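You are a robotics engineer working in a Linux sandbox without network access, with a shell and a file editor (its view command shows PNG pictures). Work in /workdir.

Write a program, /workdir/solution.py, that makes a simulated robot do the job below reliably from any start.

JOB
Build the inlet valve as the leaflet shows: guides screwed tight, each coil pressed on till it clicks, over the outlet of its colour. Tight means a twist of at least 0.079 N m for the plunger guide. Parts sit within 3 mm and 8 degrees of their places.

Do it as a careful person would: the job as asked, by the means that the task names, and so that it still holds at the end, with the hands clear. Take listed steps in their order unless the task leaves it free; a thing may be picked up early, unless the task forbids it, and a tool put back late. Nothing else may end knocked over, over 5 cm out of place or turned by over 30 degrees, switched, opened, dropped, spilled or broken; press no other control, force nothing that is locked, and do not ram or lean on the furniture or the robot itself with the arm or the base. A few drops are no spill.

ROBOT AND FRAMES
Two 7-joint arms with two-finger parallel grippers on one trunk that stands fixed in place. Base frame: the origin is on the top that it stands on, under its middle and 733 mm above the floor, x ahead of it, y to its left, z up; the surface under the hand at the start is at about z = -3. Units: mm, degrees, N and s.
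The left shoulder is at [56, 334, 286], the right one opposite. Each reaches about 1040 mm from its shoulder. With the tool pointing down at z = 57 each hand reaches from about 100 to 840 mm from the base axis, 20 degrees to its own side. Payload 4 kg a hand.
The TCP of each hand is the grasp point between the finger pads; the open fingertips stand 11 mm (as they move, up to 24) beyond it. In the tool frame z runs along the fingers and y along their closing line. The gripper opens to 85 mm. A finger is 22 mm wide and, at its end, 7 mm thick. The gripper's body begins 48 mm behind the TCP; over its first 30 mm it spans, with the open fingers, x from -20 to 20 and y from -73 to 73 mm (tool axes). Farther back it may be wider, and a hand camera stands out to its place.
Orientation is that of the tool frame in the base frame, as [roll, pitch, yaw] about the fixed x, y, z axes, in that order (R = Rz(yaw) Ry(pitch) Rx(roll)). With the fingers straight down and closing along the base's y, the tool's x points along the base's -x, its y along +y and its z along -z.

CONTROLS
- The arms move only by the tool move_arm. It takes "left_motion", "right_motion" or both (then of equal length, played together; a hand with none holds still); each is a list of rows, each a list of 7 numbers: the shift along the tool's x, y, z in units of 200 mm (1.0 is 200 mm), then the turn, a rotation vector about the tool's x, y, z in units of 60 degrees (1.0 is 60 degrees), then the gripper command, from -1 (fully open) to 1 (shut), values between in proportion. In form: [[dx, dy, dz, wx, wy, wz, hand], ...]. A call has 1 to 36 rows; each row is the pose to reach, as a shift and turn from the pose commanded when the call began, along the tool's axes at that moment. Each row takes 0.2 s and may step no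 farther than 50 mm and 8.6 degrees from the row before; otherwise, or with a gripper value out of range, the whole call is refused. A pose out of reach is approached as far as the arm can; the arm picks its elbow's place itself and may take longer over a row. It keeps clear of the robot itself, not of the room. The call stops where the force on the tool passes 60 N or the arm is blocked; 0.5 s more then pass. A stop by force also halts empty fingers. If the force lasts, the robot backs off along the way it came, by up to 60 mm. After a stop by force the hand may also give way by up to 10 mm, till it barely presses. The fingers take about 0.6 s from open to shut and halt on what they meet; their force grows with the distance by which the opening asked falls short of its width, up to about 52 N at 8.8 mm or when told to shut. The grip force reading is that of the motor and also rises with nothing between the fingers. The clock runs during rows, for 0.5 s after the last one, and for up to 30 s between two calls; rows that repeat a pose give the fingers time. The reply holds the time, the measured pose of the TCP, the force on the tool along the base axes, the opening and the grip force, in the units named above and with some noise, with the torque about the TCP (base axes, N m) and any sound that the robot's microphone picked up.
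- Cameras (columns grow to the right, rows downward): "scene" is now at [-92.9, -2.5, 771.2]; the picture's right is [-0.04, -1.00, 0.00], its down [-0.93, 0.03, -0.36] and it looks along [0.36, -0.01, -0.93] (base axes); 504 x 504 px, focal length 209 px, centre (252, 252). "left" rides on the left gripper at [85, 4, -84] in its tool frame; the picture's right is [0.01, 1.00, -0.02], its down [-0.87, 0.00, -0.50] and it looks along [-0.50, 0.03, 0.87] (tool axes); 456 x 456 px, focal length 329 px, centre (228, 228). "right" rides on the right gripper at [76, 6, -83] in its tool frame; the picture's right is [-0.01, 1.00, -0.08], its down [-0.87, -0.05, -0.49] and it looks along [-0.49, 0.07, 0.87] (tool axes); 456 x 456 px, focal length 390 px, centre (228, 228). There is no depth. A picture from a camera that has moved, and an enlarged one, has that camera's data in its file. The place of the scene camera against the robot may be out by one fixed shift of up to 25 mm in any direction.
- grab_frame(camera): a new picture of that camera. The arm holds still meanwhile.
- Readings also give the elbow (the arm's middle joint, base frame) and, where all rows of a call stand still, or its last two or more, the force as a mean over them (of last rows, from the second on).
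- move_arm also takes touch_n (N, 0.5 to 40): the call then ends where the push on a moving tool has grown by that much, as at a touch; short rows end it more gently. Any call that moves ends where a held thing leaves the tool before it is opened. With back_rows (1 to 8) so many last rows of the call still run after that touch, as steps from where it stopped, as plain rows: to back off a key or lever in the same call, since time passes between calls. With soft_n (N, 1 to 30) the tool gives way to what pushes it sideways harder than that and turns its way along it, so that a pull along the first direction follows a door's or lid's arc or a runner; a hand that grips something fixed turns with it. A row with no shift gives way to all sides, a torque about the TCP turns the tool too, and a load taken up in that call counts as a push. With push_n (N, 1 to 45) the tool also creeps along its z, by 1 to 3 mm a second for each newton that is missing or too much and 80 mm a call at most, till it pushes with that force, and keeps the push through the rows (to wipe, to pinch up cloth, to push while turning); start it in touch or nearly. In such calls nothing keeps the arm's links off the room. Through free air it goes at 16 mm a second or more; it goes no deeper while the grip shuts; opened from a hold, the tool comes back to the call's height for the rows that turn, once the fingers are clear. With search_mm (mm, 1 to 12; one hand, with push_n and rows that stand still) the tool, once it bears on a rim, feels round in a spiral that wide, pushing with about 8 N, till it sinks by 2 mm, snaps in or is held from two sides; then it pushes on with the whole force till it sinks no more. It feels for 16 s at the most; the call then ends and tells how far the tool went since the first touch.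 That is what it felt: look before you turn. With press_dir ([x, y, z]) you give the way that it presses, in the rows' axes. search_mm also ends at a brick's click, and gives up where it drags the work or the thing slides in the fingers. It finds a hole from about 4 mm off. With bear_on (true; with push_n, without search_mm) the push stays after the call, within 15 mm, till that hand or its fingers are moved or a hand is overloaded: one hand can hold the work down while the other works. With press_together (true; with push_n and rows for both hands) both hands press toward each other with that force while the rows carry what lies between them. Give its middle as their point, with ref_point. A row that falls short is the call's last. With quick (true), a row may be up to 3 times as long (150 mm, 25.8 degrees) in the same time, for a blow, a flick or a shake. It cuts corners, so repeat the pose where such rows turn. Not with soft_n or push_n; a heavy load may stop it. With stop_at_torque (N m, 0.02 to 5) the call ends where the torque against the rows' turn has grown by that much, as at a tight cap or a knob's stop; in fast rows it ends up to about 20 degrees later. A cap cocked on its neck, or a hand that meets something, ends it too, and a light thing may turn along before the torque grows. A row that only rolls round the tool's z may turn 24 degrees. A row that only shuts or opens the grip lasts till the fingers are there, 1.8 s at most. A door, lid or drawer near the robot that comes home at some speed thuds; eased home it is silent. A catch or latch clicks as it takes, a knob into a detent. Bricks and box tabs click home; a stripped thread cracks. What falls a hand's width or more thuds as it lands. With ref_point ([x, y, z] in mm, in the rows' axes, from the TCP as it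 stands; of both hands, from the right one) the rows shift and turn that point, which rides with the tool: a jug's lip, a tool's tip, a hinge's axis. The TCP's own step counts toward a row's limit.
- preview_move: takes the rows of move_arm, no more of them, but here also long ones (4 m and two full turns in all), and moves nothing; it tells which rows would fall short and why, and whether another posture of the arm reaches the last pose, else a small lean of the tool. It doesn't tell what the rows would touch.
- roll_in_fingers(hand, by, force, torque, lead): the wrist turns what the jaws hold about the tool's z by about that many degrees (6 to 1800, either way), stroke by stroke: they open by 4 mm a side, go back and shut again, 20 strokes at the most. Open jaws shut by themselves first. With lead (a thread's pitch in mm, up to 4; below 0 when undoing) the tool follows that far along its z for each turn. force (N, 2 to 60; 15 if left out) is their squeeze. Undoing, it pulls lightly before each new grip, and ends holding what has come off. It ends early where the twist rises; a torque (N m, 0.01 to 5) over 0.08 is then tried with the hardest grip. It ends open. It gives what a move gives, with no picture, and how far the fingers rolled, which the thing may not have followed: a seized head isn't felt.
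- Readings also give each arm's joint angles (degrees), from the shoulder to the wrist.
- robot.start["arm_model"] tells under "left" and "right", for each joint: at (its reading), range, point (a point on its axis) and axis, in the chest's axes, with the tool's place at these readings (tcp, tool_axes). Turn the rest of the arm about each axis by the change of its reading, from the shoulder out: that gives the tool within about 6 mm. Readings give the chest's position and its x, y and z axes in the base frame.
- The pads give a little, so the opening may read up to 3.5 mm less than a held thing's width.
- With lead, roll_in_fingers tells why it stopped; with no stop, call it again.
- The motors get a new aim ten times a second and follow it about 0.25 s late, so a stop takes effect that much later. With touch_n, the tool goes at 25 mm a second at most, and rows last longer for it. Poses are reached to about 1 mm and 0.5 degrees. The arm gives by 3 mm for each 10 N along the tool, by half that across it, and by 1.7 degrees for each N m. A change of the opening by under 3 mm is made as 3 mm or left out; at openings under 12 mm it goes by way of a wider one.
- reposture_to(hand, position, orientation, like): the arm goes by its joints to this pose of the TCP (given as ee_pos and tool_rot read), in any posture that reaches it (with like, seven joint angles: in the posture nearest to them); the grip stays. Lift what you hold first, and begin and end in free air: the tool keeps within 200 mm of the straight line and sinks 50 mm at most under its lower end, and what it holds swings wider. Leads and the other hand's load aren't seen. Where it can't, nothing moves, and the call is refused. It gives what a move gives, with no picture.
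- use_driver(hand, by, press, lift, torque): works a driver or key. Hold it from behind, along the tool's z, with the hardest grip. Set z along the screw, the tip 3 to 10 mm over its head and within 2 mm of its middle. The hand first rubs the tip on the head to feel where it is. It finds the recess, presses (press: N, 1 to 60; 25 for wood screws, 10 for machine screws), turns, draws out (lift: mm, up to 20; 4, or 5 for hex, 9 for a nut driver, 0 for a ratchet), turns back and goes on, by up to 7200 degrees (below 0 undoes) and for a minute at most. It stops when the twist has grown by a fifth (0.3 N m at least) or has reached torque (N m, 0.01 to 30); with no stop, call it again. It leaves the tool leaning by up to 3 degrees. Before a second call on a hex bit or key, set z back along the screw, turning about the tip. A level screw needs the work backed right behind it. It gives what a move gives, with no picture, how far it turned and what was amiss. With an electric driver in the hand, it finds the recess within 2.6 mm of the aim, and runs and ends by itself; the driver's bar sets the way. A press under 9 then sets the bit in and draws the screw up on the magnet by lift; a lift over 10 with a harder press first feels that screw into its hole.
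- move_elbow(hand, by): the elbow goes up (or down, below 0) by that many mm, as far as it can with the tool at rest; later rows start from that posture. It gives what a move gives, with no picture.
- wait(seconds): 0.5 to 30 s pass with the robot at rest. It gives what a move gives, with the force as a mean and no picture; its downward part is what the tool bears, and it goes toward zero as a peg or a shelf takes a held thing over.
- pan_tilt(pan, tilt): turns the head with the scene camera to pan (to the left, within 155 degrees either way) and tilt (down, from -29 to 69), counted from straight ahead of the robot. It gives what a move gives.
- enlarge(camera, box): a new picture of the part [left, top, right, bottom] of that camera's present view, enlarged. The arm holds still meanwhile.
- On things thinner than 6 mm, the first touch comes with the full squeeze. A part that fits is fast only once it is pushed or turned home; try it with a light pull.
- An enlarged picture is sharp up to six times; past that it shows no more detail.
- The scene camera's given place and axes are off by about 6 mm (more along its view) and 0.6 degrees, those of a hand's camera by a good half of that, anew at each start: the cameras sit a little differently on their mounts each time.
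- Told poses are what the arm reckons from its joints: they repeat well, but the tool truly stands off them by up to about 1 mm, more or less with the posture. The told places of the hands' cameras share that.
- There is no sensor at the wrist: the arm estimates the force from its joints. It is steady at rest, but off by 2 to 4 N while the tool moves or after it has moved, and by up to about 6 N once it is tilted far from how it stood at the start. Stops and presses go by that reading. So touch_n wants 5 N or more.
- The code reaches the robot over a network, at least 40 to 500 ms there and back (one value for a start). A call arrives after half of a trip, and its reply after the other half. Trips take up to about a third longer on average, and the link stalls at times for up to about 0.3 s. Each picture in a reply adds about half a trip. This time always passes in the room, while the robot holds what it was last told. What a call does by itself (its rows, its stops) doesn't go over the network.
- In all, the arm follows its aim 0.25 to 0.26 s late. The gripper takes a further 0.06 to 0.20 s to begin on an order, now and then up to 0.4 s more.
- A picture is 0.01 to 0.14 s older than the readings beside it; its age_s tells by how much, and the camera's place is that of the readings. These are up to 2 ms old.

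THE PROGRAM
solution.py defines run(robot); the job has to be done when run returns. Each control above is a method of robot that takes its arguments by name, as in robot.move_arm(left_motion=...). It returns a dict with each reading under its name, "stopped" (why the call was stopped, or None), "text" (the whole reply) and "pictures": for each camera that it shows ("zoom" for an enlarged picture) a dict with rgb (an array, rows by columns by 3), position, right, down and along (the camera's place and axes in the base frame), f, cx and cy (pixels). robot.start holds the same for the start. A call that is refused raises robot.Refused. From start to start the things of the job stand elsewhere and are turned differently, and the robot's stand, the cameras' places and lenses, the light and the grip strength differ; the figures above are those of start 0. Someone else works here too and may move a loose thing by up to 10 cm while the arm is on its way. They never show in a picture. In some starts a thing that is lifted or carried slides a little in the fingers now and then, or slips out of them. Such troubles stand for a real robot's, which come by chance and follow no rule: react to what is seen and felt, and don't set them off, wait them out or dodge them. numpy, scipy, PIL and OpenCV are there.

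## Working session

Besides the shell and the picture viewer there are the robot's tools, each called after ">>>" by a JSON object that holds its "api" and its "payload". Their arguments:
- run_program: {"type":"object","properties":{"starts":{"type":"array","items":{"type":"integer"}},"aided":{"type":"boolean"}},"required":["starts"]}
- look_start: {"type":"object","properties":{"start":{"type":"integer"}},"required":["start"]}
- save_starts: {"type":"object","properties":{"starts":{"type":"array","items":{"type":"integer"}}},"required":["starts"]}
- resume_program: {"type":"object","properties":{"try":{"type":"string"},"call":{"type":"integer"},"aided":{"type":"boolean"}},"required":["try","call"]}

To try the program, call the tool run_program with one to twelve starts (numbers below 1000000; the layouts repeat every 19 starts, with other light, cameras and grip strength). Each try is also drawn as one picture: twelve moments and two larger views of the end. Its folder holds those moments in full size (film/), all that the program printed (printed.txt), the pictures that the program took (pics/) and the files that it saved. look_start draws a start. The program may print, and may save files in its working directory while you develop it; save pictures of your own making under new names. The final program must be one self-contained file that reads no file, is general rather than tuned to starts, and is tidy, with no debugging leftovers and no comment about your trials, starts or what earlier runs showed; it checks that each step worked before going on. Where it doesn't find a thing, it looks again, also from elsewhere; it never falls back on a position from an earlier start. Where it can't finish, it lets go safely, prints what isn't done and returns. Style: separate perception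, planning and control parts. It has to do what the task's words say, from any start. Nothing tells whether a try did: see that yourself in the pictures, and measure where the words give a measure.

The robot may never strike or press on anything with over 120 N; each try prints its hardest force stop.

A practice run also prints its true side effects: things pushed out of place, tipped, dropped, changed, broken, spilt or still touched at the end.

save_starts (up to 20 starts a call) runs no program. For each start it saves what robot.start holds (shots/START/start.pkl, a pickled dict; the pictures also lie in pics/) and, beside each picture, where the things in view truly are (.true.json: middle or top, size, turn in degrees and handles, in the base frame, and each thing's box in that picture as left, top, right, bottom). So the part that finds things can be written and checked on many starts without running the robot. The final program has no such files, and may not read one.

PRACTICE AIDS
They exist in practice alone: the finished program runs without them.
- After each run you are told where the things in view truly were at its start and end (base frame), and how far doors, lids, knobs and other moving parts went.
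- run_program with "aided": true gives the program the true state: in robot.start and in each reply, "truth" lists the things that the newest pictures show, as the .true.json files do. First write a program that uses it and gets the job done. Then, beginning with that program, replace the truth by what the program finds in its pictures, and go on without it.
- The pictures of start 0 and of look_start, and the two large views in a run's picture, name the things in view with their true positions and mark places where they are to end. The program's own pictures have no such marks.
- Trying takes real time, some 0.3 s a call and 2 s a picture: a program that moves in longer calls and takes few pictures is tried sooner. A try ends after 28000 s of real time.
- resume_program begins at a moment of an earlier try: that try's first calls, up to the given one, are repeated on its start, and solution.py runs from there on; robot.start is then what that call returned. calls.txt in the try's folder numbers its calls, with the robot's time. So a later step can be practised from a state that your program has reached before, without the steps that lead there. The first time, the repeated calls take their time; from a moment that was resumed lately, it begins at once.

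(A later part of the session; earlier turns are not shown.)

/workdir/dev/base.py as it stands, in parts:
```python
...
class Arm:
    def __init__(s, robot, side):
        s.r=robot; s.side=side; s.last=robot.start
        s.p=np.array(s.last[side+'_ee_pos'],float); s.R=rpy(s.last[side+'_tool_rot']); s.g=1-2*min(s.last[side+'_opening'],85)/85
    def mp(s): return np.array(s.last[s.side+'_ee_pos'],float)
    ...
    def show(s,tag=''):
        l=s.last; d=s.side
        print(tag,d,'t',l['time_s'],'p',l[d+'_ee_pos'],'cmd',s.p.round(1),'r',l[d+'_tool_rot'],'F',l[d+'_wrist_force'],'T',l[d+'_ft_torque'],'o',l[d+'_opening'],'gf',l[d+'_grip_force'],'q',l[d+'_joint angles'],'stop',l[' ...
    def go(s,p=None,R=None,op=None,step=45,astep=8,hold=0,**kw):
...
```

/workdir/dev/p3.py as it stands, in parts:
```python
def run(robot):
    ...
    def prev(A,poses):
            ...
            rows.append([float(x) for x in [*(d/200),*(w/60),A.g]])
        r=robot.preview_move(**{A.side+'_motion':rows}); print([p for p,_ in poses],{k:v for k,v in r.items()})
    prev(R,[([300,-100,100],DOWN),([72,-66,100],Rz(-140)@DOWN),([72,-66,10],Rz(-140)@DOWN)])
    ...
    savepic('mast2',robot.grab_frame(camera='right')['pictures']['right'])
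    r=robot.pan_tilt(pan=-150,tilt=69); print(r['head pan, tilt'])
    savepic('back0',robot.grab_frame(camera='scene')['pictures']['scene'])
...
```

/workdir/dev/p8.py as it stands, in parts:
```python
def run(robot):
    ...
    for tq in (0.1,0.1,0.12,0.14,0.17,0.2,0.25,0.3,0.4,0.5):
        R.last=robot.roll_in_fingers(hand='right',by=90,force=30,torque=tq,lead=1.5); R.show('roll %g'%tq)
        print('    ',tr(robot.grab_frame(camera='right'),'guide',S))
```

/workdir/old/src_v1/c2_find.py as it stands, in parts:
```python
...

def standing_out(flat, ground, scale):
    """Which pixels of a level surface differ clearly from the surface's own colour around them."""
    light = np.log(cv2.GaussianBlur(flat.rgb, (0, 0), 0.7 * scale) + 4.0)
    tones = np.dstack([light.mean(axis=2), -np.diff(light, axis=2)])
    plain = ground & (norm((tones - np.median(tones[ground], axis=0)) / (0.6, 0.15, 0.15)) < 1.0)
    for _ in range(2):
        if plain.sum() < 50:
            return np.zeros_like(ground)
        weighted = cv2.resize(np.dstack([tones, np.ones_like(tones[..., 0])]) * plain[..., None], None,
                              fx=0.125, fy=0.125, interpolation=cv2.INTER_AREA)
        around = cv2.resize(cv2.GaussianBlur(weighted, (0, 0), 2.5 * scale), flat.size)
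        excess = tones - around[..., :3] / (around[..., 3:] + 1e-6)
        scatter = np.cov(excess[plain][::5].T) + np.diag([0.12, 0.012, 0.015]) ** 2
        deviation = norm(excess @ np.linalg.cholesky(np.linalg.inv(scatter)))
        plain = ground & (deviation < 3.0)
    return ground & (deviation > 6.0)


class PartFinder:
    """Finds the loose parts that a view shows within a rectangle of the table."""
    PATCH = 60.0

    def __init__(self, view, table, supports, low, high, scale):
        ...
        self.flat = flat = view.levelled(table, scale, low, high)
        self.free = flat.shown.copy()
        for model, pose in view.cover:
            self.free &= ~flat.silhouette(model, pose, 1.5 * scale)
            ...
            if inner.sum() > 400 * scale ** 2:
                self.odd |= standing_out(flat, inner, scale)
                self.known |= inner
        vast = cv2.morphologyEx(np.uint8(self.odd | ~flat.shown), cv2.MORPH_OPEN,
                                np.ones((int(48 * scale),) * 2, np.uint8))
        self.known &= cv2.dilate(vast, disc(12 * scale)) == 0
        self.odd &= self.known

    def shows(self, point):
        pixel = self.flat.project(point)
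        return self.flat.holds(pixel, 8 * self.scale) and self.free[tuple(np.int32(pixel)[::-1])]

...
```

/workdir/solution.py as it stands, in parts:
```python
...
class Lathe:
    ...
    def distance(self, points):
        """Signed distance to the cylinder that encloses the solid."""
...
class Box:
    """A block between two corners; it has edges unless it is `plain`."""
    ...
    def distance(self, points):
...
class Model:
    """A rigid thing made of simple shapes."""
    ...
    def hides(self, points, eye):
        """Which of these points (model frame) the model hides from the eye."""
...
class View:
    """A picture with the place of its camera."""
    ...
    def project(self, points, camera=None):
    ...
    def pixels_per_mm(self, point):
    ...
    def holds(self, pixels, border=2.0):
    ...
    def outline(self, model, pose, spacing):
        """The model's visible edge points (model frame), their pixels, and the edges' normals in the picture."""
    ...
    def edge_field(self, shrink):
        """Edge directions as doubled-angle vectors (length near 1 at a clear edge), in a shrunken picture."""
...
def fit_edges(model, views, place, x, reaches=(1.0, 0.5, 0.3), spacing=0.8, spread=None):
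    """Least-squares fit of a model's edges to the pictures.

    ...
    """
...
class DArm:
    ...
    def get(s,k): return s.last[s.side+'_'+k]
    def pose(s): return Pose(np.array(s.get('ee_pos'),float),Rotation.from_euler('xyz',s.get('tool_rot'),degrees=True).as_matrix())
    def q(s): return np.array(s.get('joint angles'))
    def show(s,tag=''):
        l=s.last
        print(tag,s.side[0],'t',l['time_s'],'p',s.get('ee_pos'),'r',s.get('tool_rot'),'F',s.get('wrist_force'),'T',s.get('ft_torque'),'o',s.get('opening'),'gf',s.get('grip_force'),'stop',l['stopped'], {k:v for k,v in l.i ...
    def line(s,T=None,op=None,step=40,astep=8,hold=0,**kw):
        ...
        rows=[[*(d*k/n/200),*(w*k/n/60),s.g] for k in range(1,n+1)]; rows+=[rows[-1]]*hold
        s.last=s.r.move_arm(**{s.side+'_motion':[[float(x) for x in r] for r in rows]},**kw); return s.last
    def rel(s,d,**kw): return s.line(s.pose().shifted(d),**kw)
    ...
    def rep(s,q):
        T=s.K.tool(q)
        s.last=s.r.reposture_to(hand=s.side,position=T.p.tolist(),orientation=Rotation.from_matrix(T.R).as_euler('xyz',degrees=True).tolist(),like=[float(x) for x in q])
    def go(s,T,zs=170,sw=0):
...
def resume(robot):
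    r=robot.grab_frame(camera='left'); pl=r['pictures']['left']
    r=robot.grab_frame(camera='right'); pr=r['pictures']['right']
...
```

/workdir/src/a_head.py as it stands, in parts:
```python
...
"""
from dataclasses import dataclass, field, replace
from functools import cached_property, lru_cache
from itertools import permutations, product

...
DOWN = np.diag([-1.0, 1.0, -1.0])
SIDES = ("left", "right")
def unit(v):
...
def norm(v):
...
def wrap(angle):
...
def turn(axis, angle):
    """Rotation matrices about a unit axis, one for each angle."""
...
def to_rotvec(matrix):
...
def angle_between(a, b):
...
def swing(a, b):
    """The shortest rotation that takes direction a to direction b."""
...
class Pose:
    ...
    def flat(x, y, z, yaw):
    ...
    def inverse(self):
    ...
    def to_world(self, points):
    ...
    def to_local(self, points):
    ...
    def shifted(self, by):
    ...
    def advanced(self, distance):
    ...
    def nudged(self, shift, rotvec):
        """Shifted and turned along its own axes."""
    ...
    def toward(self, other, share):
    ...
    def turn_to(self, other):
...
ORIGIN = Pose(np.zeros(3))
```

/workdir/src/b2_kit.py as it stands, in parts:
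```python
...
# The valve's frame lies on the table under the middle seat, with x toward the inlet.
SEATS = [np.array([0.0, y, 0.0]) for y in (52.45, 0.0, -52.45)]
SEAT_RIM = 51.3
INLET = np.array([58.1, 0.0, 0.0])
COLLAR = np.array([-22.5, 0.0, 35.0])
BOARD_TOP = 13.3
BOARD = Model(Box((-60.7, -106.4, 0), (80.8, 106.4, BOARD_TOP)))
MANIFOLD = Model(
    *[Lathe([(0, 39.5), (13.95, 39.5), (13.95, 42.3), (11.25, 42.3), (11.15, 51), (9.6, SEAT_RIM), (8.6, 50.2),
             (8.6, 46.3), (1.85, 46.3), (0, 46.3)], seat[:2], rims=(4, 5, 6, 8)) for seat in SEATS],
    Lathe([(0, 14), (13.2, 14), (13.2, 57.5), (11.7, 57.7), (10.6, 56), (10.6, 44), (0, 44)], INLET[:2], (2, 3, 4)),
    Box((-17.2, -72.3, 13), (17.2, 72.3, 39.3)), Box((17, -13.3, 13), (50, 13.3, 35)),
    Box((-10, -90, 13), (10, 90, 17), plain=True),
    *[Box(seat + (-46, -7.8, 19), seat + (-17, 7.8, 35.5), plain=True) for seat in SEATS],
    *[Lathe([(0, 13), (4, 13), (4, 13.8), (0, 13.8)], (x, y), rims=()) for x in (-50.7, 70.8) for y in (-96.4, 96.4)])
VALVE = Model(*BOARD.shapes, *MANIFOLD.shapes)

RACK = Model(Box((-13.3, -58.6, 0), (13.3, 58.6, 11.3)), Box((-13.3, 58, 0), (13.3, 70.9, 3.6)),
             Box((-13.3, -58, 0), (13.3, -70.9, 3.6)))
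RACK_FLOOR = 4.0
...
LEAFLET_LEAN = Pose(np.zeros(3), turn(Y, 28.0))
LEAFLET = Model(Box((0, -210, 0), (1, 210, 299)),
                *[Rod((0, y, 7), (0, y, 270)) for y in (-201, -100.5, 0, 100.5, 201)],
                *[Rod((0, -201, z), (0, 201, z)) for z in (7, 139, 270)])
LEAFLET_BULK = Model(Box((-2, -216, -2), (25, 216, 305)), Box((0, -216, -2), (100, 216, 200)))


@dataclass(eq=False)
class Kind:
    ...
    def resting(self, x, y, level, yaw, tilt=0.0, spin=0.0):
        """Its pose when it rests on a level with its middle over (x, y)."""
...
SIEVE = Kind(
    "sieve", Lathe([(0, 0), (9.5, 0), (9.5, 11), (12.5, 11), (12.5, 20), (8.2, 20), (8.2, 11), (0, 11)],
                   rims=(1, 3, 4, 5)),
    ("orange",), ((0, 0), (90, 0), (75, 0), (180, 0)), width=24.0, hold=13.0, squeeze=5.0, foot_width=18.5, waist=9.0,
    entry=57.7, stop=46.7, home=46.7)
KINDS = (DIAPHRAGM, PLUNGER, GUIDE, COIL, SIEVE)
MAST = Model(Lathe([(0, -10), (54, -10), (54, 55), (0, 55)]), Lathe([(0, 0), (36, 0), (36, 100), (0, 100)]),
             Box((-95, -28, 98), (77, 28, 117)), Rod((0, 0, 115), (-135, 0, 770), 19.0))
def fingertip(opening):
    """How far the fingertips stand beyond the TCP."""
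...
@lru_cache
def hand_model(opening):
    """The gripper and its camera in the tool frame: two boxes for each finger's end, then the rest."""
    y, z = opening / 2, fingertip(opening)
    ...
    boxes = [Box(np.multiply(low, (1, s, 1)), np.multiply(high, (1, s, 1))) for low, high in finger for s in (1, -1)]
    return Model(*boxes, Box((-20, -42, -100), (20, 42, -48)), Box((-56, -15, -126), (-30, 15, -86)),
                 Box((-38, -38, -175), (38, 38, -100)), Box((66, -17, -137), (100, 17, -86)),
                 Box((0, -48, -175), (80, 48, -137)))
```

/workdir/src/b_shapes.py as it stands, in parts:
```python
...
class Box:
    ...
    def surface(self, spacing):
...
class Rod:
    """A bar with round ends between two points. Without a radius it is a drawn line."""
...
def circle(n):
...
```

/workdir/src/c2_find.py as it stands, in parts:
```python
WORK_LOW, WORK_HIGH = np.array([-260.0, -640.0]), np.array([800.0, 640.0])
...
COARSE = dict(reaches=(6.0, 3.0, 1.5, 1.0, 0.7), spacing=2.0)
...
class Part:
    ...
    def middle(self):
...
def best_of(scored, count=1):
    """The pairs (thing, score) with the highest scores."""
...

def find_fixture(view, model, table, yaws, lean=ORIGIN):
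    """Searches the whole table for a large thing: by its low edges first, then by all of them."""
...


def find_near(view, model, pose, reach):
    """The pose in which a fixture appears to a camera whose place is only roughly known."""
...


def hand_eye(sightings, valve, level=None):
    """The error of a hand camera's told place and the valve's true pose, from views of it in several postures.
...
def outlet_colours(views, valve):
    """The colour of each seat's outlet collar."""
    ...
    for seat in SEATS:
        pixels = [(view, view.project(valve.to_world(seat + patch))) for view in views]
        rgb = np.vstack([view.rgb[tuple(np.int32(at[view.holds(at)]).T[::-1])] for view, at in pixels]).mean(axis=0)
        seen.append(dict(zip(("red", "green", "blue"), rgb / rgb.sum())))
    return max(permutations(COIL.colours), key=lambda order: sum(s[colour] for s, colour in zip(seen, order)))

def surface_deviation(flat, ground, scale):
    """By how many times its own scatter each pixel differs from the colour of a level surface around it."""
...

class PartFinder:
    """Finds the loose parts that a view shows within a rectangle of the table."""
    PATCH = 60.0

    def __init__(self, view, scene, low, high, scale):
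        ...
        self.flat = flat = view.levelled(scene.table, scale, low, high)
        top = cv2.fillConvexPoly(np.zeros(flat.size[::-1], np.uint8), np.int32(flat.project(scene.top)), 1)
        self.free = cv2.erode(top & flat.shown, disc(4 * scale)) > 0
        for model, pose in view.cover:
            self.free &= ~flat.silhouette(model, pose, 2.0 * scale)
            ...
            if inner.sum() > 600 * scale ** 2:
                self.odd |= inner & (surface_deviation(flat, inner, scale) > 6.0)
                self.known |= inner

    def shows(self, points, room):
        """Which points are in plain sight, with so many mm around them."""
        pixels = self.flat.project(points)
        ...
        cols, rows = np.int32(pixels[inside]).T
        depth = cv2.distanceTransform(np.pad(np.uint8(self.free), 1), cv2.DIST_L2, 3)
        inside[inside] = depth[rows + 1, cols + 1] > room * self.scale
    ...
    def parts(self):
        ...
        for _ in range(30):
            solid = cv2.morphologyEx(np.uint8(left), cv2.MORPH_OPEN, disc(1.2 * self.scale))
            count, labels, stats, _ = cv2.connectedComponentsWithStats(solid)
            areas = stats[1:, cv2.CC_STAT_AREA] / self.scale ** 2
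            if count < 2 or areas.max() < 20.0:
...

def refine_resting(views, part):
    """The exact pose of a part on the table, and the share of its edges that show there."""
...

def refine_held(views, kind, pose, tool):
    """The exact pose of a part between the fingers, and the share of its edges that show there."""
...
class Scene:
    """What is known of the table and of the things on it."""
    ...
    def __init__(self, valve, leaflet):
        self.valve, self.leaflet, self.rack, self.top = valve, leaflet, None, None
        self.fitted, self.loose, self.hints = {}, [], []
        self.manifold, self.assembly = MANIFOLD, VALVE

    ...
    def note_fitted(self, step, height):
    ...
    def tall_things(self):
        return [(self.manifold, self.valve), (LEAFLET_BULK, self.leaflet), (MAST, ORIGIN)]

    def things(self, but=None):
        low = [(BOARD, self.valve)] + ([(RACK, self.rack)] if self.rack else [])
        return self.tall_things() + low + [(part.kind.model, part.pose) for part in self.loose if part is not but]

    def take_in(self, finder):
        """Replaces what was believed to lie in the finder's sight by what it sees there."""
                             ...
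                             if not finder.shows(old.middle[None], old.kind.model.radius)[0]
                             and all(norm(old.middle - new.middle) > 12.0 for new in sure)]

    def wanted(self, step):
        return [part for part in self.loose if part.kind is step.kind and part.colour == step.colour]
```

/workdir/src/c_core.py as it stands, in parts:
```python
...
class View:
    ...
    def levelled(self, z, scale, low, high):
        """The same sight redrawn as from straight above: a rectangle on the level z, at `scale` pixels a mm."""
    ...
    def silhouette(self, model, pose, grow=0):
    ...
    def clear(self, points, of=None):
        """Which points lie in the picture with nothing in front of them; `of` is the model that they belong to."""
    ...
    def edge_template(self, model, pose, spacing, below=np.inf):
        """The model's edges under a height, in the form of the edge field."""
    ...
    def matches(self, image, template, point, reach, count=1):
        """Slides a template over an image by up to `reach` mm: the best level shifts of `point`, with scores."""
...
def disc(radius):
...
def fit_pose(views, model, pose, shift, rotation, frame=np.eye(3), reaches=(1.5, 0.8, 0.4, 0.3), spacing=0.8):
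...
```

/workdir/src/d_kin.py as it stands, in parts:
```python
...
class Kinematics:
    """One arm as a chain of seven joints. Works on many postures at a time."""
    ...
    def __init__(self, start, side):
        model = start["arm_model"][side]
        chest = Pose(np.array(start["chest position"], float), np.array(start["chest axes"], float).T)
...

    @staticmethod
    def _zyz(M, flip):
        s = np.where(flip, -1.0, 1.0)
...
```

View /workdir/dev/m.png

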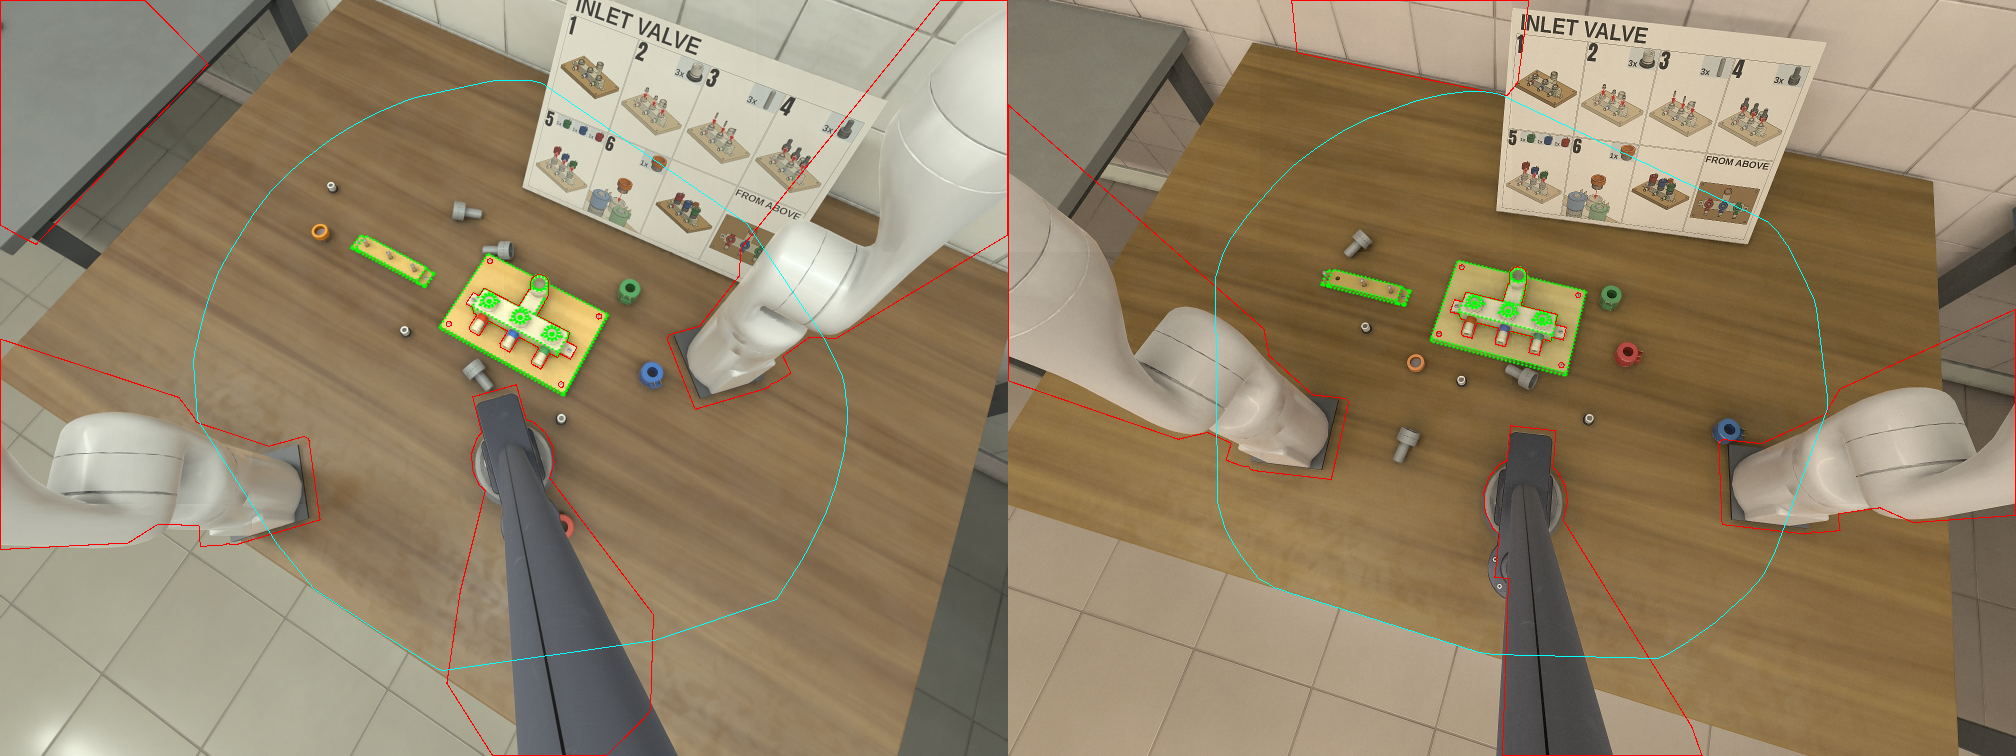

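```bash
cd /workdir && ls runs/020_start98/film | tr '\n' ' '; python3 - <<'E'
import cv2,glob
fs=sorted(glob.glob('/workdir/runs/020_start98/film/*'))
for f in fs[-3:]: print(f,cv2.imread(f).shape)
im=cv2.imread('/workdir/runs/020_start98/film.png'); print(im.shape)
h=im.shape[0]; cv2.imwrite('/workdir/dev/m.png',im[int(h*0.45):])
E
```

```text
00_0s.png 01_0s.png 02_9s.png 03_9s.png 04_9s.png 05_15s.png 06_15s.png 07_15s.png 08_15s.png 09_15s.png 10_17s.png 11_17s.png /workdir/runs/020_start98/film/09_15s.png (400, 640, 3)
/workdir/runs/020_start98/film/10_17s.png (400, 640, 3)
/workdir/runs/020_start98/film/11_17s.png (400, 640, 3)
(1000, 1280, 3)
```

View /workdir/dev/m.png

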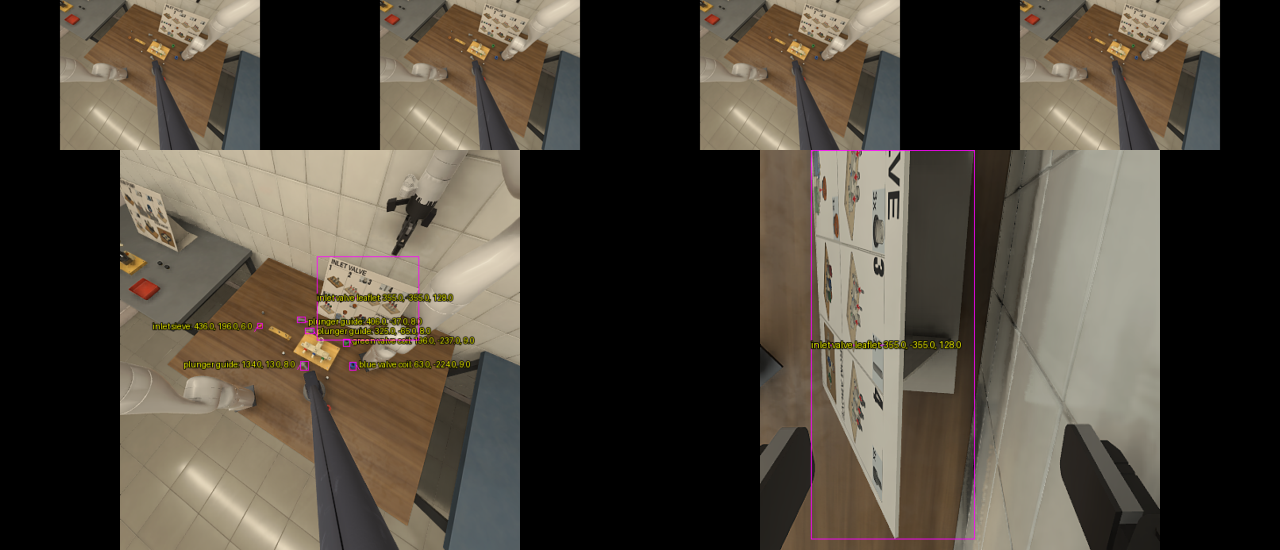

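```bash
cd /workdir && python3 - <<'E'
def sub(path, old, new, count=1):
    s=open(path).read(); assert old in s, (path, old); open(path,'w').write(s.replace(old,new,count))
p='src/c2_find.py'
s=open(p).read()
a=s.index("def find_fixture("); b=s.index("def find_near(")
s=s[:a]+'''def find_fixture(view, model, around, reach, yaws, lean=ORIGIN):
    """Searches the table around a pose for a large thing: by its low edges first, then by all of them."""
    table = around.p[2]
    coarse, fine = (view.levelled(table, scale, WORK_LOW, WORK_HIGH) for scale in (0.3, 0.6))
    for other, at in view.cover:
        coarse.edge_field[coarse.silhouette(other, at, 4)] = 0.0
    guesses = []
    for yaw in yaws:
        pose = around.nudged((0, 0, 0), yaw * Z) @ lean
        template = coarse.edge_template(model, pose, 3.0, below=table + 60.0)
        guesses += [(pose.shifted(shift), score)
                    for shift, score in coarse.matches(coarse.edge_field, template, pose.p, reach, 4)]
    guesses = [(pose.shifted(shift), score) for pose, _ in best_of(guesses, 60)
               for shift, score in fine.matches(fine.edge_field, fine.edge_template(model, pose, 3.0), pose.p, 20.0)]
    fits = [fit_pose([view], model, pose, (20, 20, 0), (0, 0, 10), **COARSE) for pose, _ in best_of(guesses, 5)]
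    return best_of(fits)[0]


'''+s[b:]
a=s.index("def surface_deviation("); b=s.index("class PartFinder:")
s=s[:a]+'''def standing_out(flat, ground, scale):
    """Which pixels of a level surface differ clearly from the surface's own colour around them."""
    light = np.log(cv2.GaussianBlur(flat.rgb, (0, 0), 0.7 * scale) + 4.0)
    tones = np.dstack([light.mean(axis=2), -np.diff(light, axis=2)])
    off_centre = norm(np.argwhere(ground) - flat.size[::-1] / 2)
    tones -= np.median(tones[ground][off_centre <= np.percentile(off_centre, 30)], axis=0)
    deviation = 3.0 * norm(tones / (0.6, 0.15, 0.15))
    for _ in range(2):
        plain = ground & (deviation < 3.0)
        if plain.sum() < 50:
            break
        weighted = cv2.resize(np.dstack([tones, np.ones_like(tones[..., 0])]) * plain[..., None], None,
                              fx=0.125, fy=0.125, interpolation=cv2.INTER_AREA)
        around = cv2.resize(cv2.GaussianBlur(weighted, (0, 0), 2.5 * scale), flat.size)
        excess = tones - around[..., :3] / (around[..., 3:] + 1e-4)
        scatter = np.cov(excess[plain][::5].T) + np.diag([0.12, 0.012, 0.015]) ** 2
        deviation = norm(excess @ np.linalg.cholesky(np.linalg.inv(scatter)))
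    return ground & (deviation > 6.0)


'''+s[b:]
open(p,'w').write(s)
sub(p,'''        top = cv2.fillConvexPoly(np.zeros(flat.size[::-1], np.uint8), np.int32(flat.project(scene.top)), 1)
        self.free = cv2.erode(top & flat.shown, disc(4 * scale)) > 0
''','''        self.free = flat.shown.copy()
''')
sub(p,'''                self.odd |= inner & (surface_deviation(flat, inner, scale) > 6.0)
                self.known |= inner
''','''                self.odd |= standing_out(flat, inner, scale)
                self.known |= inner
        _, labels, stats, _ = self._blobs(self.odd)
        vast = (stats[:, 2:4].max(axis=1) > self.LARGEST * scale)[labels] & (labels > 0)
        self.known &= cv2.dilate(np.uint8(vast), disc(2 * scale)) == 0
        self.odd &= self.known

    def _blobs(self, mask):
        return cv2.connectedComponentsWithStats(cv2.morphologyEx(np.uint8(mask), cv2.MORPH_OPEN, disc(1.2 * self.scale)))
''')
sub(p,"    PATCH = 60.0\n","    PATCH, LARGEST = 60.0, 140.0\n")
sub(p,'''            solid = cv2.morphologyEx(np.uint8(left), cv2.MORPH_OPEN, disc(1.2 * self.scale))
            count, labels, stats, _ = cv2.connectedComponentsWithStats(solid)
''','''            count, labels, stats, _ = self._blobs(left)
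''')
sub(p,'''    def shows(self, points, room):
        """Which points are in plain sight, with so many mm around them."""''','''    def shows(self, points, room, bare=False):
        """Which points are in plain sight, or even on bare ground, with so many mm around them."""''')
sub(p,"np.pad(np.uint8(self.free), 1)","np.pad(np.uint8(self.known & ~self.odd if bare else self.free), 1)")
sub(p,'''        self.valve, self.leaflet, self.rack, self.top = valve, leaflet, None, None
        self.fitted, self.loose, self.hints = {}, [], []
''','''        self.valve, self.leaflet, self.rack = valve, leaflet, None
        self.fitted, self.loose, self.hints = {}, [], []
        self.bare, self.unseen = np.empty((0, 3)), np.empty((0, 3))
''')
sub(p,'''        low = [(BOARD, self.valve)] + ([(RACK, self.rack)] if self.rack else [])
        return self.tall_things() + low + [(part.kind.model, part.pose) for part in self.loose if part is not but]
''','''        fixed = [(BOARD, self.valve), (WALL, self.leaflet @ LEAFLET_LEAN.inverse())]
        fixed += [(RACK, self.rack)] if self.rack else []
        return self.tall_things() + fixed + [(part.kind.model, part.pose) for part in self.loose if part is not but]
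''')
sub(p,'''                             and all(norm(old.middle - new.middle) > 12.0 for new in sure)]
''','''                             and all(norm(old.middle - new.middle) > 12.0 for new in sure)]
        self.unseen = self.unseen[~finder.shows(self.unseen, 10.0)]
''')
sub(p,'''        pixels = [(view, view.project(valve.to_world(seat + patch))) for view in views]
        rgb = np.vstack([view.rgb[tuple(np.int32(at[view.holds(at)]).T[::-1])] for view, at in pixels]).mean(axis=0)
''','''        points = valve.to_world(seat + patch)
        rgb = np.vstack([view.rgb[tuple(np.int32(view.project(points[view.clear(points)])).T[::-1])]
                         for view in views]).mean(axis=0)
''')
p='src/b2_kit.py'
sub(p,'''Box((0, -216, -2), (100, 216, 200)))
''','''Box((0, -216, -2), (100, 216, 200)))
WALL = Model(Box((215, -1500, 0), (400, 1500, 1500)))
''')
sub(p,'''def hand_model(opening):
    """The gripper and its camera in the tool frame: two boxes for each finger's end, then the rest."""''','''def hand_model(opening, whole=True):
    """The gripper in the tool frame, fingertips first: all of it, or only what its own camera can see."""''')
sub(p,'''    return Model(*boxes, Box((-20, -42, -100), (20, 42, -48)), Box((-56, -15, -126), (-30, 15, -86)),
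                 Box((-38, -38, -175), (38, 38, -100)), Box((66, -17, -137), (100, 17, -86)),
                 Box((0, -48, -175), (80, 48, -137)))
''','''    behind = [Box((-56, -15, -126), (-30, 15, -86)), Box((-38, -38, -175), (38, 38, -100)),
              Box((66, -17, -137), (100, 17, -86)), Box((0, -48, -175), (80, 48, -137))]
    return Model(*boxes, Box((-20, -42, -100), (20, 42, -48)), *(behind if whole else ()))
''')
sub(p,"(52.45, 0.0, -52.45)","(52.0, 0.0, -52.0)"); sub(p,"[58.1, 0.0, 0.0]","[57.6, 0.0, 0.0]")
sub(p,"Box((-60.7, -106.4, 0), (80.8, 106.4, BOARD_TOP))","Box((-60, -105, 0), (80, 105, BOARD_TOP))")
sub(p,"Box((-17.2, -72.3, 13), (17.2, 72.3, 39.3))","Box((-17, -71.6, 13), (17, 71.6, 39.3))")
sub(p,"for x in (-50.7, 70.8) for y in (-96.4, 96.4)","for x in (-50, 70) for y in (-95, 95)")
sub(p,'''RACK = Model(Box((-13.3, -58.6, 0), (13.3, 58.6, 11.3)), Box((-13.3, 58, 0), (13.3, 70.9, 3.6)),
             Box((-13.3, -58, 0), (13.3, -70.9, 3.6)))''','''RACK = Model(Box((-13.1, -58, 0), (13.1, 58, 11.3)), Box((-13.1, 57.5, 0), (13.1, 70, 3.6)),
             Box((-13.1, -57.5, 0), (13.1, -70, 3.6)))''')
E
cat > src/d2_plan.py <<'E'


WIDE_OPEN = 85.0
STAND_OFF = 110.0


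@dataclass(eq=False)
class Option:
    """A pose for the tool, reached in a straight line from a waiting pose `back` from it."""
    tool: Pose
    cost: float = 0.0
    back: np.ndarray = field(default_factory=lambda: np.zeros(3))
    closed: float = WIDE_OPEN
    opening: float = WIDE_OPEN

    @property
    def waiting(self):
        return self.tool.shifted(self.back)


@dataclass(eq=False)
class Plan:
    """An option with the arm that takes it and that arm's posture at the waiting pose."""
    arm: "Arm"
    option: Option
    joints: np.ndarray
    cost: float


def pinches(tips, R, width, cost):
    """Options that bring the fingertips to a point, with more or less room beside the part."""
    for spare, dearer in ((14.0, 0.0), (6.0, 0.7)):
        yield Option(Pose(tips - fingertip(width) * R[:, 2], R), cost + dearer, -STAND_OFF * R[:, 2], width, width + spare)


def end_grasps(kind, pose, by_foot=False, leans=(0, 15, -15, 30, -30, 45, -45)):
    """Grasps along a part's axis: over its top, or over its foot."""
    spins = [side + off for side in (0, 180) for off in (0, 15, -15, 30, -30)] if kind.terminals else range(0, 360, 15)
    width, height = (kind.foot_width, kind.waist - 4.0) if by_foot else (kind.width, kind.hold + 4.0)
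    shallower = -kind.waist / 3 if by_foot else (kind.length - kind.hold) / 3
    for spin, lean, shallow, aside in product(spins, leans, (0, 1), (0.0, 4.0, -4.0)):
        R = turn(Z, spin) @ turn(Y, lean) @ (np.eye(3) if by_foot else DOWN)
        cost = (abs(lean) + 30 * (abs(lean) > 15)) / 7.0 + 1.5 * shallow + abs(aside) / 3.0
        cost += abs(wrap(2.0 * spin)) / 40.0 * bool(kind.terminals)
        tips = (height + shallow * shallower) * Z + R @ (aside, 0.0, 4.0)
        yield from pinches(pose.to_world(tips), pose.R @ R, width, cost)


def side_grasps(kind, pose):
    """Grasps across the foot of a lying part, which leave its top free for the other hand."""
    across = unit(np.cross(pose.axis, Z))
    frame = np.column_stack([pose.axis, across, np.cross(pose.axis, across)])
    for roll, pitch, half_turn, depth in product((0, 10, -10, 20, -20, 32, -32), (0, 13, -13, 26, -26, 40, -40),
                                                 (0, 180), (0.65, 0.45, 0.3)):
        R = frame @ turn(X, roll) @ turn(Y, pitch) @ turn(Z, half_turn)
        tips = pose.p + (kind.waist - 11.0) * pose.axis + depth * kind.foot_width / 2 * R[:, 2]
        cost = angle_between(R[:, 2], -Z) / 20.0 + abs(pitch) / 15.0 + 5.0 * (0.65 - depth)
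        yield from pinches(tips, R, kind.foot_width, cost)


def grasps(part):
    if part.tilt == 0 or part.tilt > 135:
        return end_grasps(part.kind, part.pose, by_foot=part.tilt > 0)
    return side_grasps(part.kind, part.pose)


def placings(held, targets, rise):
    """Options that lower a held part onto each of the poses `targets`."""
    return [Option(target @ held.grip.inverse(), 0.0, rise * Z, held.width, held.width + 8.0) for target in targets]


def presentations(held):
    """Options that hold a part out in free air with its top toward the other hand."""
    for x, y, heading, rise in product((220, 300, 380, 460), (-120, 0, 120), range(0, 360, 30), (0, 20, 40, 60)):
        axis = turn(Z, heading) @ turn(Y, -rise) @ X
        R = swing(held.grip.axis, axis)
        aside = [v - axis * (v @ axis) for v in (R[:, 2], -Z)]
        if norm(aside[0]) > 0.2:
            R = turn(axis, np.degrees(np.arctan2(np.cross(*aside) @ axis, np.dot(*aside)))) @ R
        cost = (angle_between(R[:, 2], -Z) ** 2 + (90.0 - rise) ** 2) / 1500.0
        yield Option(Pose(np.array([x, y, 190.0]) - R @ held.grip.p, R), cost, closed=held.width, opening=held.width)


def viewpoints(point, distance, things):
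    """Options from which a hand's camera has a clear sight of a point."""
    for yaw, lean in product(range(0, 360, 20), (0, -15, -30, -45, -60, 15)):
        R = turn(Z, yaw) @ turn(Y, lean) @ DOWN
        eye = point - R @ turn(Y, -22.0) @ (distance * Z)
        if not any(model.hides(at.to_local([point + 8.0 * Z]), at.to_local(eye))[0] for model, at in things):
            yield Option(Pose(eye - R @ (80.0, 5.0, -84.0), R), abs(lean + 10) / 25.0)


@lru_cache
def hand_points(closed, opening):
    """Points all over the hand for a range of openings, and the room that each needs around it."""
    boxes = list(enumerate(hand_model(opening).shapes)) + list(enumerate(hand_model(closed).shapes))[:2]
    grain = [(4.5, 0.0)] * 2 + [(7.0, 0.0)] * 2 + [(13.0, 3.0)] * 2 + [(17.0, 7.0)] * 7
    points = [box.surface(grain[i][0]) for i, box in boxes]
    return np.vstack(points), np.concatenate([np.full(len(p), grain[i][1]) for p, (i, _) in zip(points, boxes)])


class Planner:
    """Chooses among options and finds ways between postures that keep clear of everything."""
    SWIVELS = np.array([0.0, 25.0, -25.0, 50.0, -50.0, 80.0, -80.0])
    TRAVEL_HEIGHT, FAR = 230.0, 40.0

    def __init__(self, scene, arms):
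        self.scene, self.arms = scene, arms
        self.failed = []

    def other(self, arm):
        return self.arms[arm is self.arms[0]]

    def gaps(self, points, room, things):
        """The least gap between each set of points and the things, after the room that the points need."""
        room = np.broadcast_to(room, points.shape[:-1])
        gaps = np.where(points[..., 2] - room > self.scene.table + 0.5, self.FAR, 0.0)
        extent = Box(points.reshape(-1, 3).min(axis=0), points.reshape(-1, 3).max(axis=0))
        for model, pose in things:
            if extent.distance(pose.to_world(model.middle)) < model.radius + room.max() + self.FAR:
                local = pose.to_local(points)
                near = model.bounds.distance(local) - room < self.FAR
                gaps[near] = np.minimum(gaps[near], model.distance(local[near]) - room[near])
        return gaps.min(axis=-1)

    def link_gaps(self, arm, q, things):
        points, _, tcp, tool = arm.chain.forward(q)
        ends = (arm.chain.shoulder + points[:, 3]) / 2, points[:, 3], points[:, 5], tcp - 175.0 * tool[..., 2]
        line = np.concatenate([np.linspace(a, b, 7, axis=1) for a, b in zip(ends, ends[1:])], axis=1)
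        return self.gaps(line, np.repeat(arm.chain.RADII, 7), things)

    def is_clear(self, arm, q, least):
        """Whether the whole arm, with what it holds, keeps a gap in all of these postures."""
        things = self.scene.things() + self.other(arm).bulk() + [(arm.chain.pedestal, ORIGIN)]
        points, room = hand_points(*[round(arm.opening)] * 2)
        points, room = points[::3], room[::3]
        if arm.held:
            load = arm.held.grip.to_world(arm.held.part.kind.model.bounds.corners)
            points, room = np.vstack([points, load]), np.append(room, np.zeros(len(load)))
        _, _, tcp, tool = arm.chain.forward(q)
        hand = tcp[:, None] + points @ tool.transpose(0, 2, 1)
        return min(self.gaps(hand, room, things).min(), self.link_gaps(arm, q, things).min(),
                   hand[..., 2].min() - self.scene.table - 30.0) >= least

    def plans(self, options, arms, but=None, beside=None, least=1.0):
        """Yields workable plans, the better ones first. `but` is the part to be gripped, and `beside` the other
        arm's bulk where that arm is not parked."""
        options, ready = sorted(options, key=lambda option: option.cost), []
        for first in range(0, len(options), 48):
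            batch = options[first:first + 48]
            things = self.scene.things(but) + (beside or [])
            gaps = np.array([self._hand_gap(option, things) for option in batch])
            for arm in arms if gaps.max() >= least else ():
                ready += self._postures(arm, [o for o, gap in zip(batch, gaps) if gap >= least],
                                        gaps[gaps >= least], things)
            ready.sort(key=lambda plan: plan.cost)
            while ready and (first + 48 >= len(options) or ready[0].cost < batch[-1].cost + 2.5):
                yield ready.pop(0)

    def best(self, options, arms, **details):
        return next(self.plans(options, arms, **details), None)

    def _hand_gap(self, option, things):
        points, room = hand_points(round(option.closed), round(option.opening))
        shares = np.array([0.0, 0.15, 0.5, 1.0][:4 if option.back.any() else 1])
        swept = option.tool.to_world(points) + shares[:, None, None] * option.back
        return self.gaps(swept, room, things + [(arm.chain.pedestal, ORIGIN) for arm in self.arms]).min()

    def _postures(self, arm, options, gaps, things):
        """For each option that the arm can take, the plan with its best posture."""
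        index, swivel, flip = (a.ravel() for a in np.meshgrid(range(len(options)), self.SWIVELS, (False, True)))
        p, R, back = (np.array(a)[index] for a in zip(*((o.tool.p, o.tool.R, o.back) for o in options)))
        q, works = arm.chain.solve(p, R, swivel, flip)
        margin = arm.chain.margin(q)
        works &= self.link_gaps(arm, q, things + [(arm.chain.pedestal, ORIGIN)]) > 5.0
        for share in (0.5, 1.0):
            q, reached = arm.chain.follow(q, p + share * back, R)
            works, margin = works & reached, np.minimum(margin, arm.chain.margin(q))
        cost = np.array([o.cost + self._failures(arm, o) for o in options]) + np.maximum(6.0 - gaps, 0.0) * 0.6
        cost = (cost[index] + (swivel / 40.0) ** 2 + np.maximum(20.0 - margin, 0.0) / 8.0
                + np.abs(q - arm.joints).max(axis=1) / 150.0)
        best = {index[i]: i for i in np.argsort(-cost) if works[i] and margin[i] > 4.0}
        return [Plan(arm, options[k], q[i], cost[i]) for k, i in best.items()]

    def _failures(self, arm, option):
        return sum(4.0 for plan in self.failed if plan.arm is arm
                   and norm(plan.option.tool.p - option.tool.p) < 15.0 and plan.option.tool.turn_to(option.tool) < 20.0)

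    def trace(self, arm, q, start, goal):
        """The postures on a straight line of the tool, for as long as the arm can follow it."""
        postures = [q]
        for share in np.linspace(0, 1, 2 + int(max(norm(goal.p - start.p) / 25.0, start.turn_to(goal) / 8.0)))[1:]:
            pose = start.toward(goal, share)
            q, reached = arm.chain.follow(postures[-1][None], pose.p, pose.R, 3)
            if not reached[0] or arm.chain.margin(q)[0] < 3.0:
                break
            postures.append(q[0])
        return np.array(postures)

    def can_go_straight(self, plan):
        arm, goal = plan.arm, plan.option.waiting
        postures = self.trace(arm, arm.joints, arm.tool, goal)
        end = arm.chain.tool(postures[-1])
        return (norm(end.p - goal.p) < 2.0 and end.turn_to(goal) < 1.0
                and np.abs(postures[-1] - plan.joints).max() < 45.0 and self.is_clear(arm, postures[1:], 5.0))

    def raised(self, arm, q):
        """The posture after lifting the tool as far toward the travelling height as it will go."""
        tool = arm.chain.tool(q)
        postures = self.trace(arm, q, tool, tool.shifted(max(self.TRAVEL_HEIGHT - tool.p[2], 0.0) * Z))
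        return next((postures[n] for n in range(len(postures) - 1, 0, -1)
                     if self.is_clear(arm, postures[1:n + 1], 3.0)), q)

    def route(self, arm, goal):
        """Postures through which the arm can go by its joints to the goal, or None."""
        nodes = np.array([arm.joints, goal, *self._hubs(arm, goal)])
        cost = np.abs(nodes[:, None] - nodes).max(axis=2) + 15.0
        for _ in range(150):
            _, before = dijkstra(cost, indices=0, return_predecessors=True)
            if before[1] < 0:
                break
            path = [1]
            while path[0]:
                path.insert(0, before[path[0]])
            blocked = next(((a, b) for a, b in zip(path, path[1:]) if not self._can_swing(arm, nodes[a], nodes[b])), None)
            if not blocked:
                return [q for a, b in zip(path, path[1:]) for q in self._legs(arm, nodes[a], nodes[b])]
            cost[blocked] = cost[blocked[::-1]] = np.inf
        return None

    def _hubs(self, arm, goal):
        """High postures around the arm's base, with the wrist as it is at either end of the way."""
        for heading, (radius, height) in product(range(-135, 136, 45), ((290, 400), (430, 380))):
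            q = arm.chain.hanging(heading, radius, height)
            for end in (arm.joints, goal):
                wrist = np.append(q[4:6], end[6]) if end[5] * q[5] > 0 else end[4:]
                if self.is_clear(arm, np.append(q[:4], wrist)[None], 20.0):
                    yield np.append(q[:4], wrist)

    def _can_swing(self, arm, a, b):
        postures = np.linspace(a, b, 3 + int(np.abs(b - a).max() / 4.0))
        return self.is_clear(arm, postures, 3.0) and self.is_clear(arm, postures[1 + len(postures) // 8:][:-1], 12.0)

    def _legs(self, arm, a, b):
        """A swing cut into legs on which the tool stays near the straight line."""
        tcp = arm.chain.forward(np.linspace(a, b, 9))[2]
        if Rod(tcp[0], tcp[-1] + 0.1).distance(tcp).max() < 120.0 and tcp[:, 2].min() > tcp[::8, 2].min() - 30.0:
            return [b]
        return self._legs(arm, a, (a + b) / 2) + self._legs(arm, (a + b) / 2, b)
E
python3 - <<'E'
p='/workdir/src/d_kin.py'
s=open(p).read()
s=s.replace('''    @staticmethod
    def _zyz''','''    def hanging(self, heading, radius, height):
        """The plain posture with the tool pointing down, at a heading and a distance from the arm's base."""
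        R = turn(Z, heading)
        return self.solve((self.base + R @ (radius, 0.0, height))[None], (R @ DOWN)[None], [0.0], False)[0][0]

    @staticmethod
    def _zyz''')
open(p,'w').write(s)
E
cat > src/e_ctrl.py <<'E'


# ======================================================================== control


class Setback(Exception):
    """Something went wrong that may be tried again."""


class Link:
    """The line to the robot, with its latest readings and all that it has heard."""

    def __init__(self, robot):
        self.robot, self.readings, self.sounds = robot, dict(robot.start), []

    def call(self, control, **arguments):
        try:
            reply = getattr(self.robot, control)(**arguments)
        except self.robot.Refused as refusal:
            raise Setback(f"{control} was refused: {refusal}") from None
        self.readings.update(reply)
        if reply.get("heard"):
            self.sounds.append(str(reply["heard"]))
        return reply

    def picture(self, camera, box=None):
        if box is None:
            return self.call("grab_frame", camera=camera)["pictures"][camera]
        return self.call("enlarge", camera=camera, box=[int(edge) for edge in box])["pictures"]["zoom"]

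    def table_picture(self):
        """The scene camera's view of the table, put together from enlarged tiles."""
        whole = View.of(self.picture("scene"))
        corners = whole.project([(x, y, 0.0) for x in (-170, 720) for y in (-540, 540)])
        low, high, side = corners.min(axis=0), corners.max(axis=0), round(whole.size[0] * whole.f / 1100.0)
        counts = np.minimum(np.ceil((high - low) / side - 0.2).astype(int), whole.size // side)
        left, top = np.clip(np.rint((low + high - counts * side) / 2), 0, whole.size - counts * side)
        tiles = [[self.picture("scene", np.array([left, top] * 2) + side * np.array([i, j, i + 1, j + 1]))
                  for i in range(counts[0])] for j in range(counts[1])]
        return dict(tiles[0][0], rgb=np.vstack([np.hstack([tile["rgb"] for tile in row]) for row in tiles]))


@dataclass
class Held:
    """A part between the fingers: its pose in the tool frame and its width there."""
    part: Part
    grip: Pose
    width: float


class Arm:
    """One arm with its hand and its camera."""

    def __init__(self, link, side):
        self.link, self.side, self.chain = link, side, Kinematics(link.readings, side)
        self.bias, self.camera_error = np.zeros(3), ORIGIN
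        self.asked, self.held = WIDE_OPEN, None
        self.parking = self.chain.hanging(105.0 * np.sign(self.chain.base[1]), 290.0, 400.0)

    def _reading(self, name):
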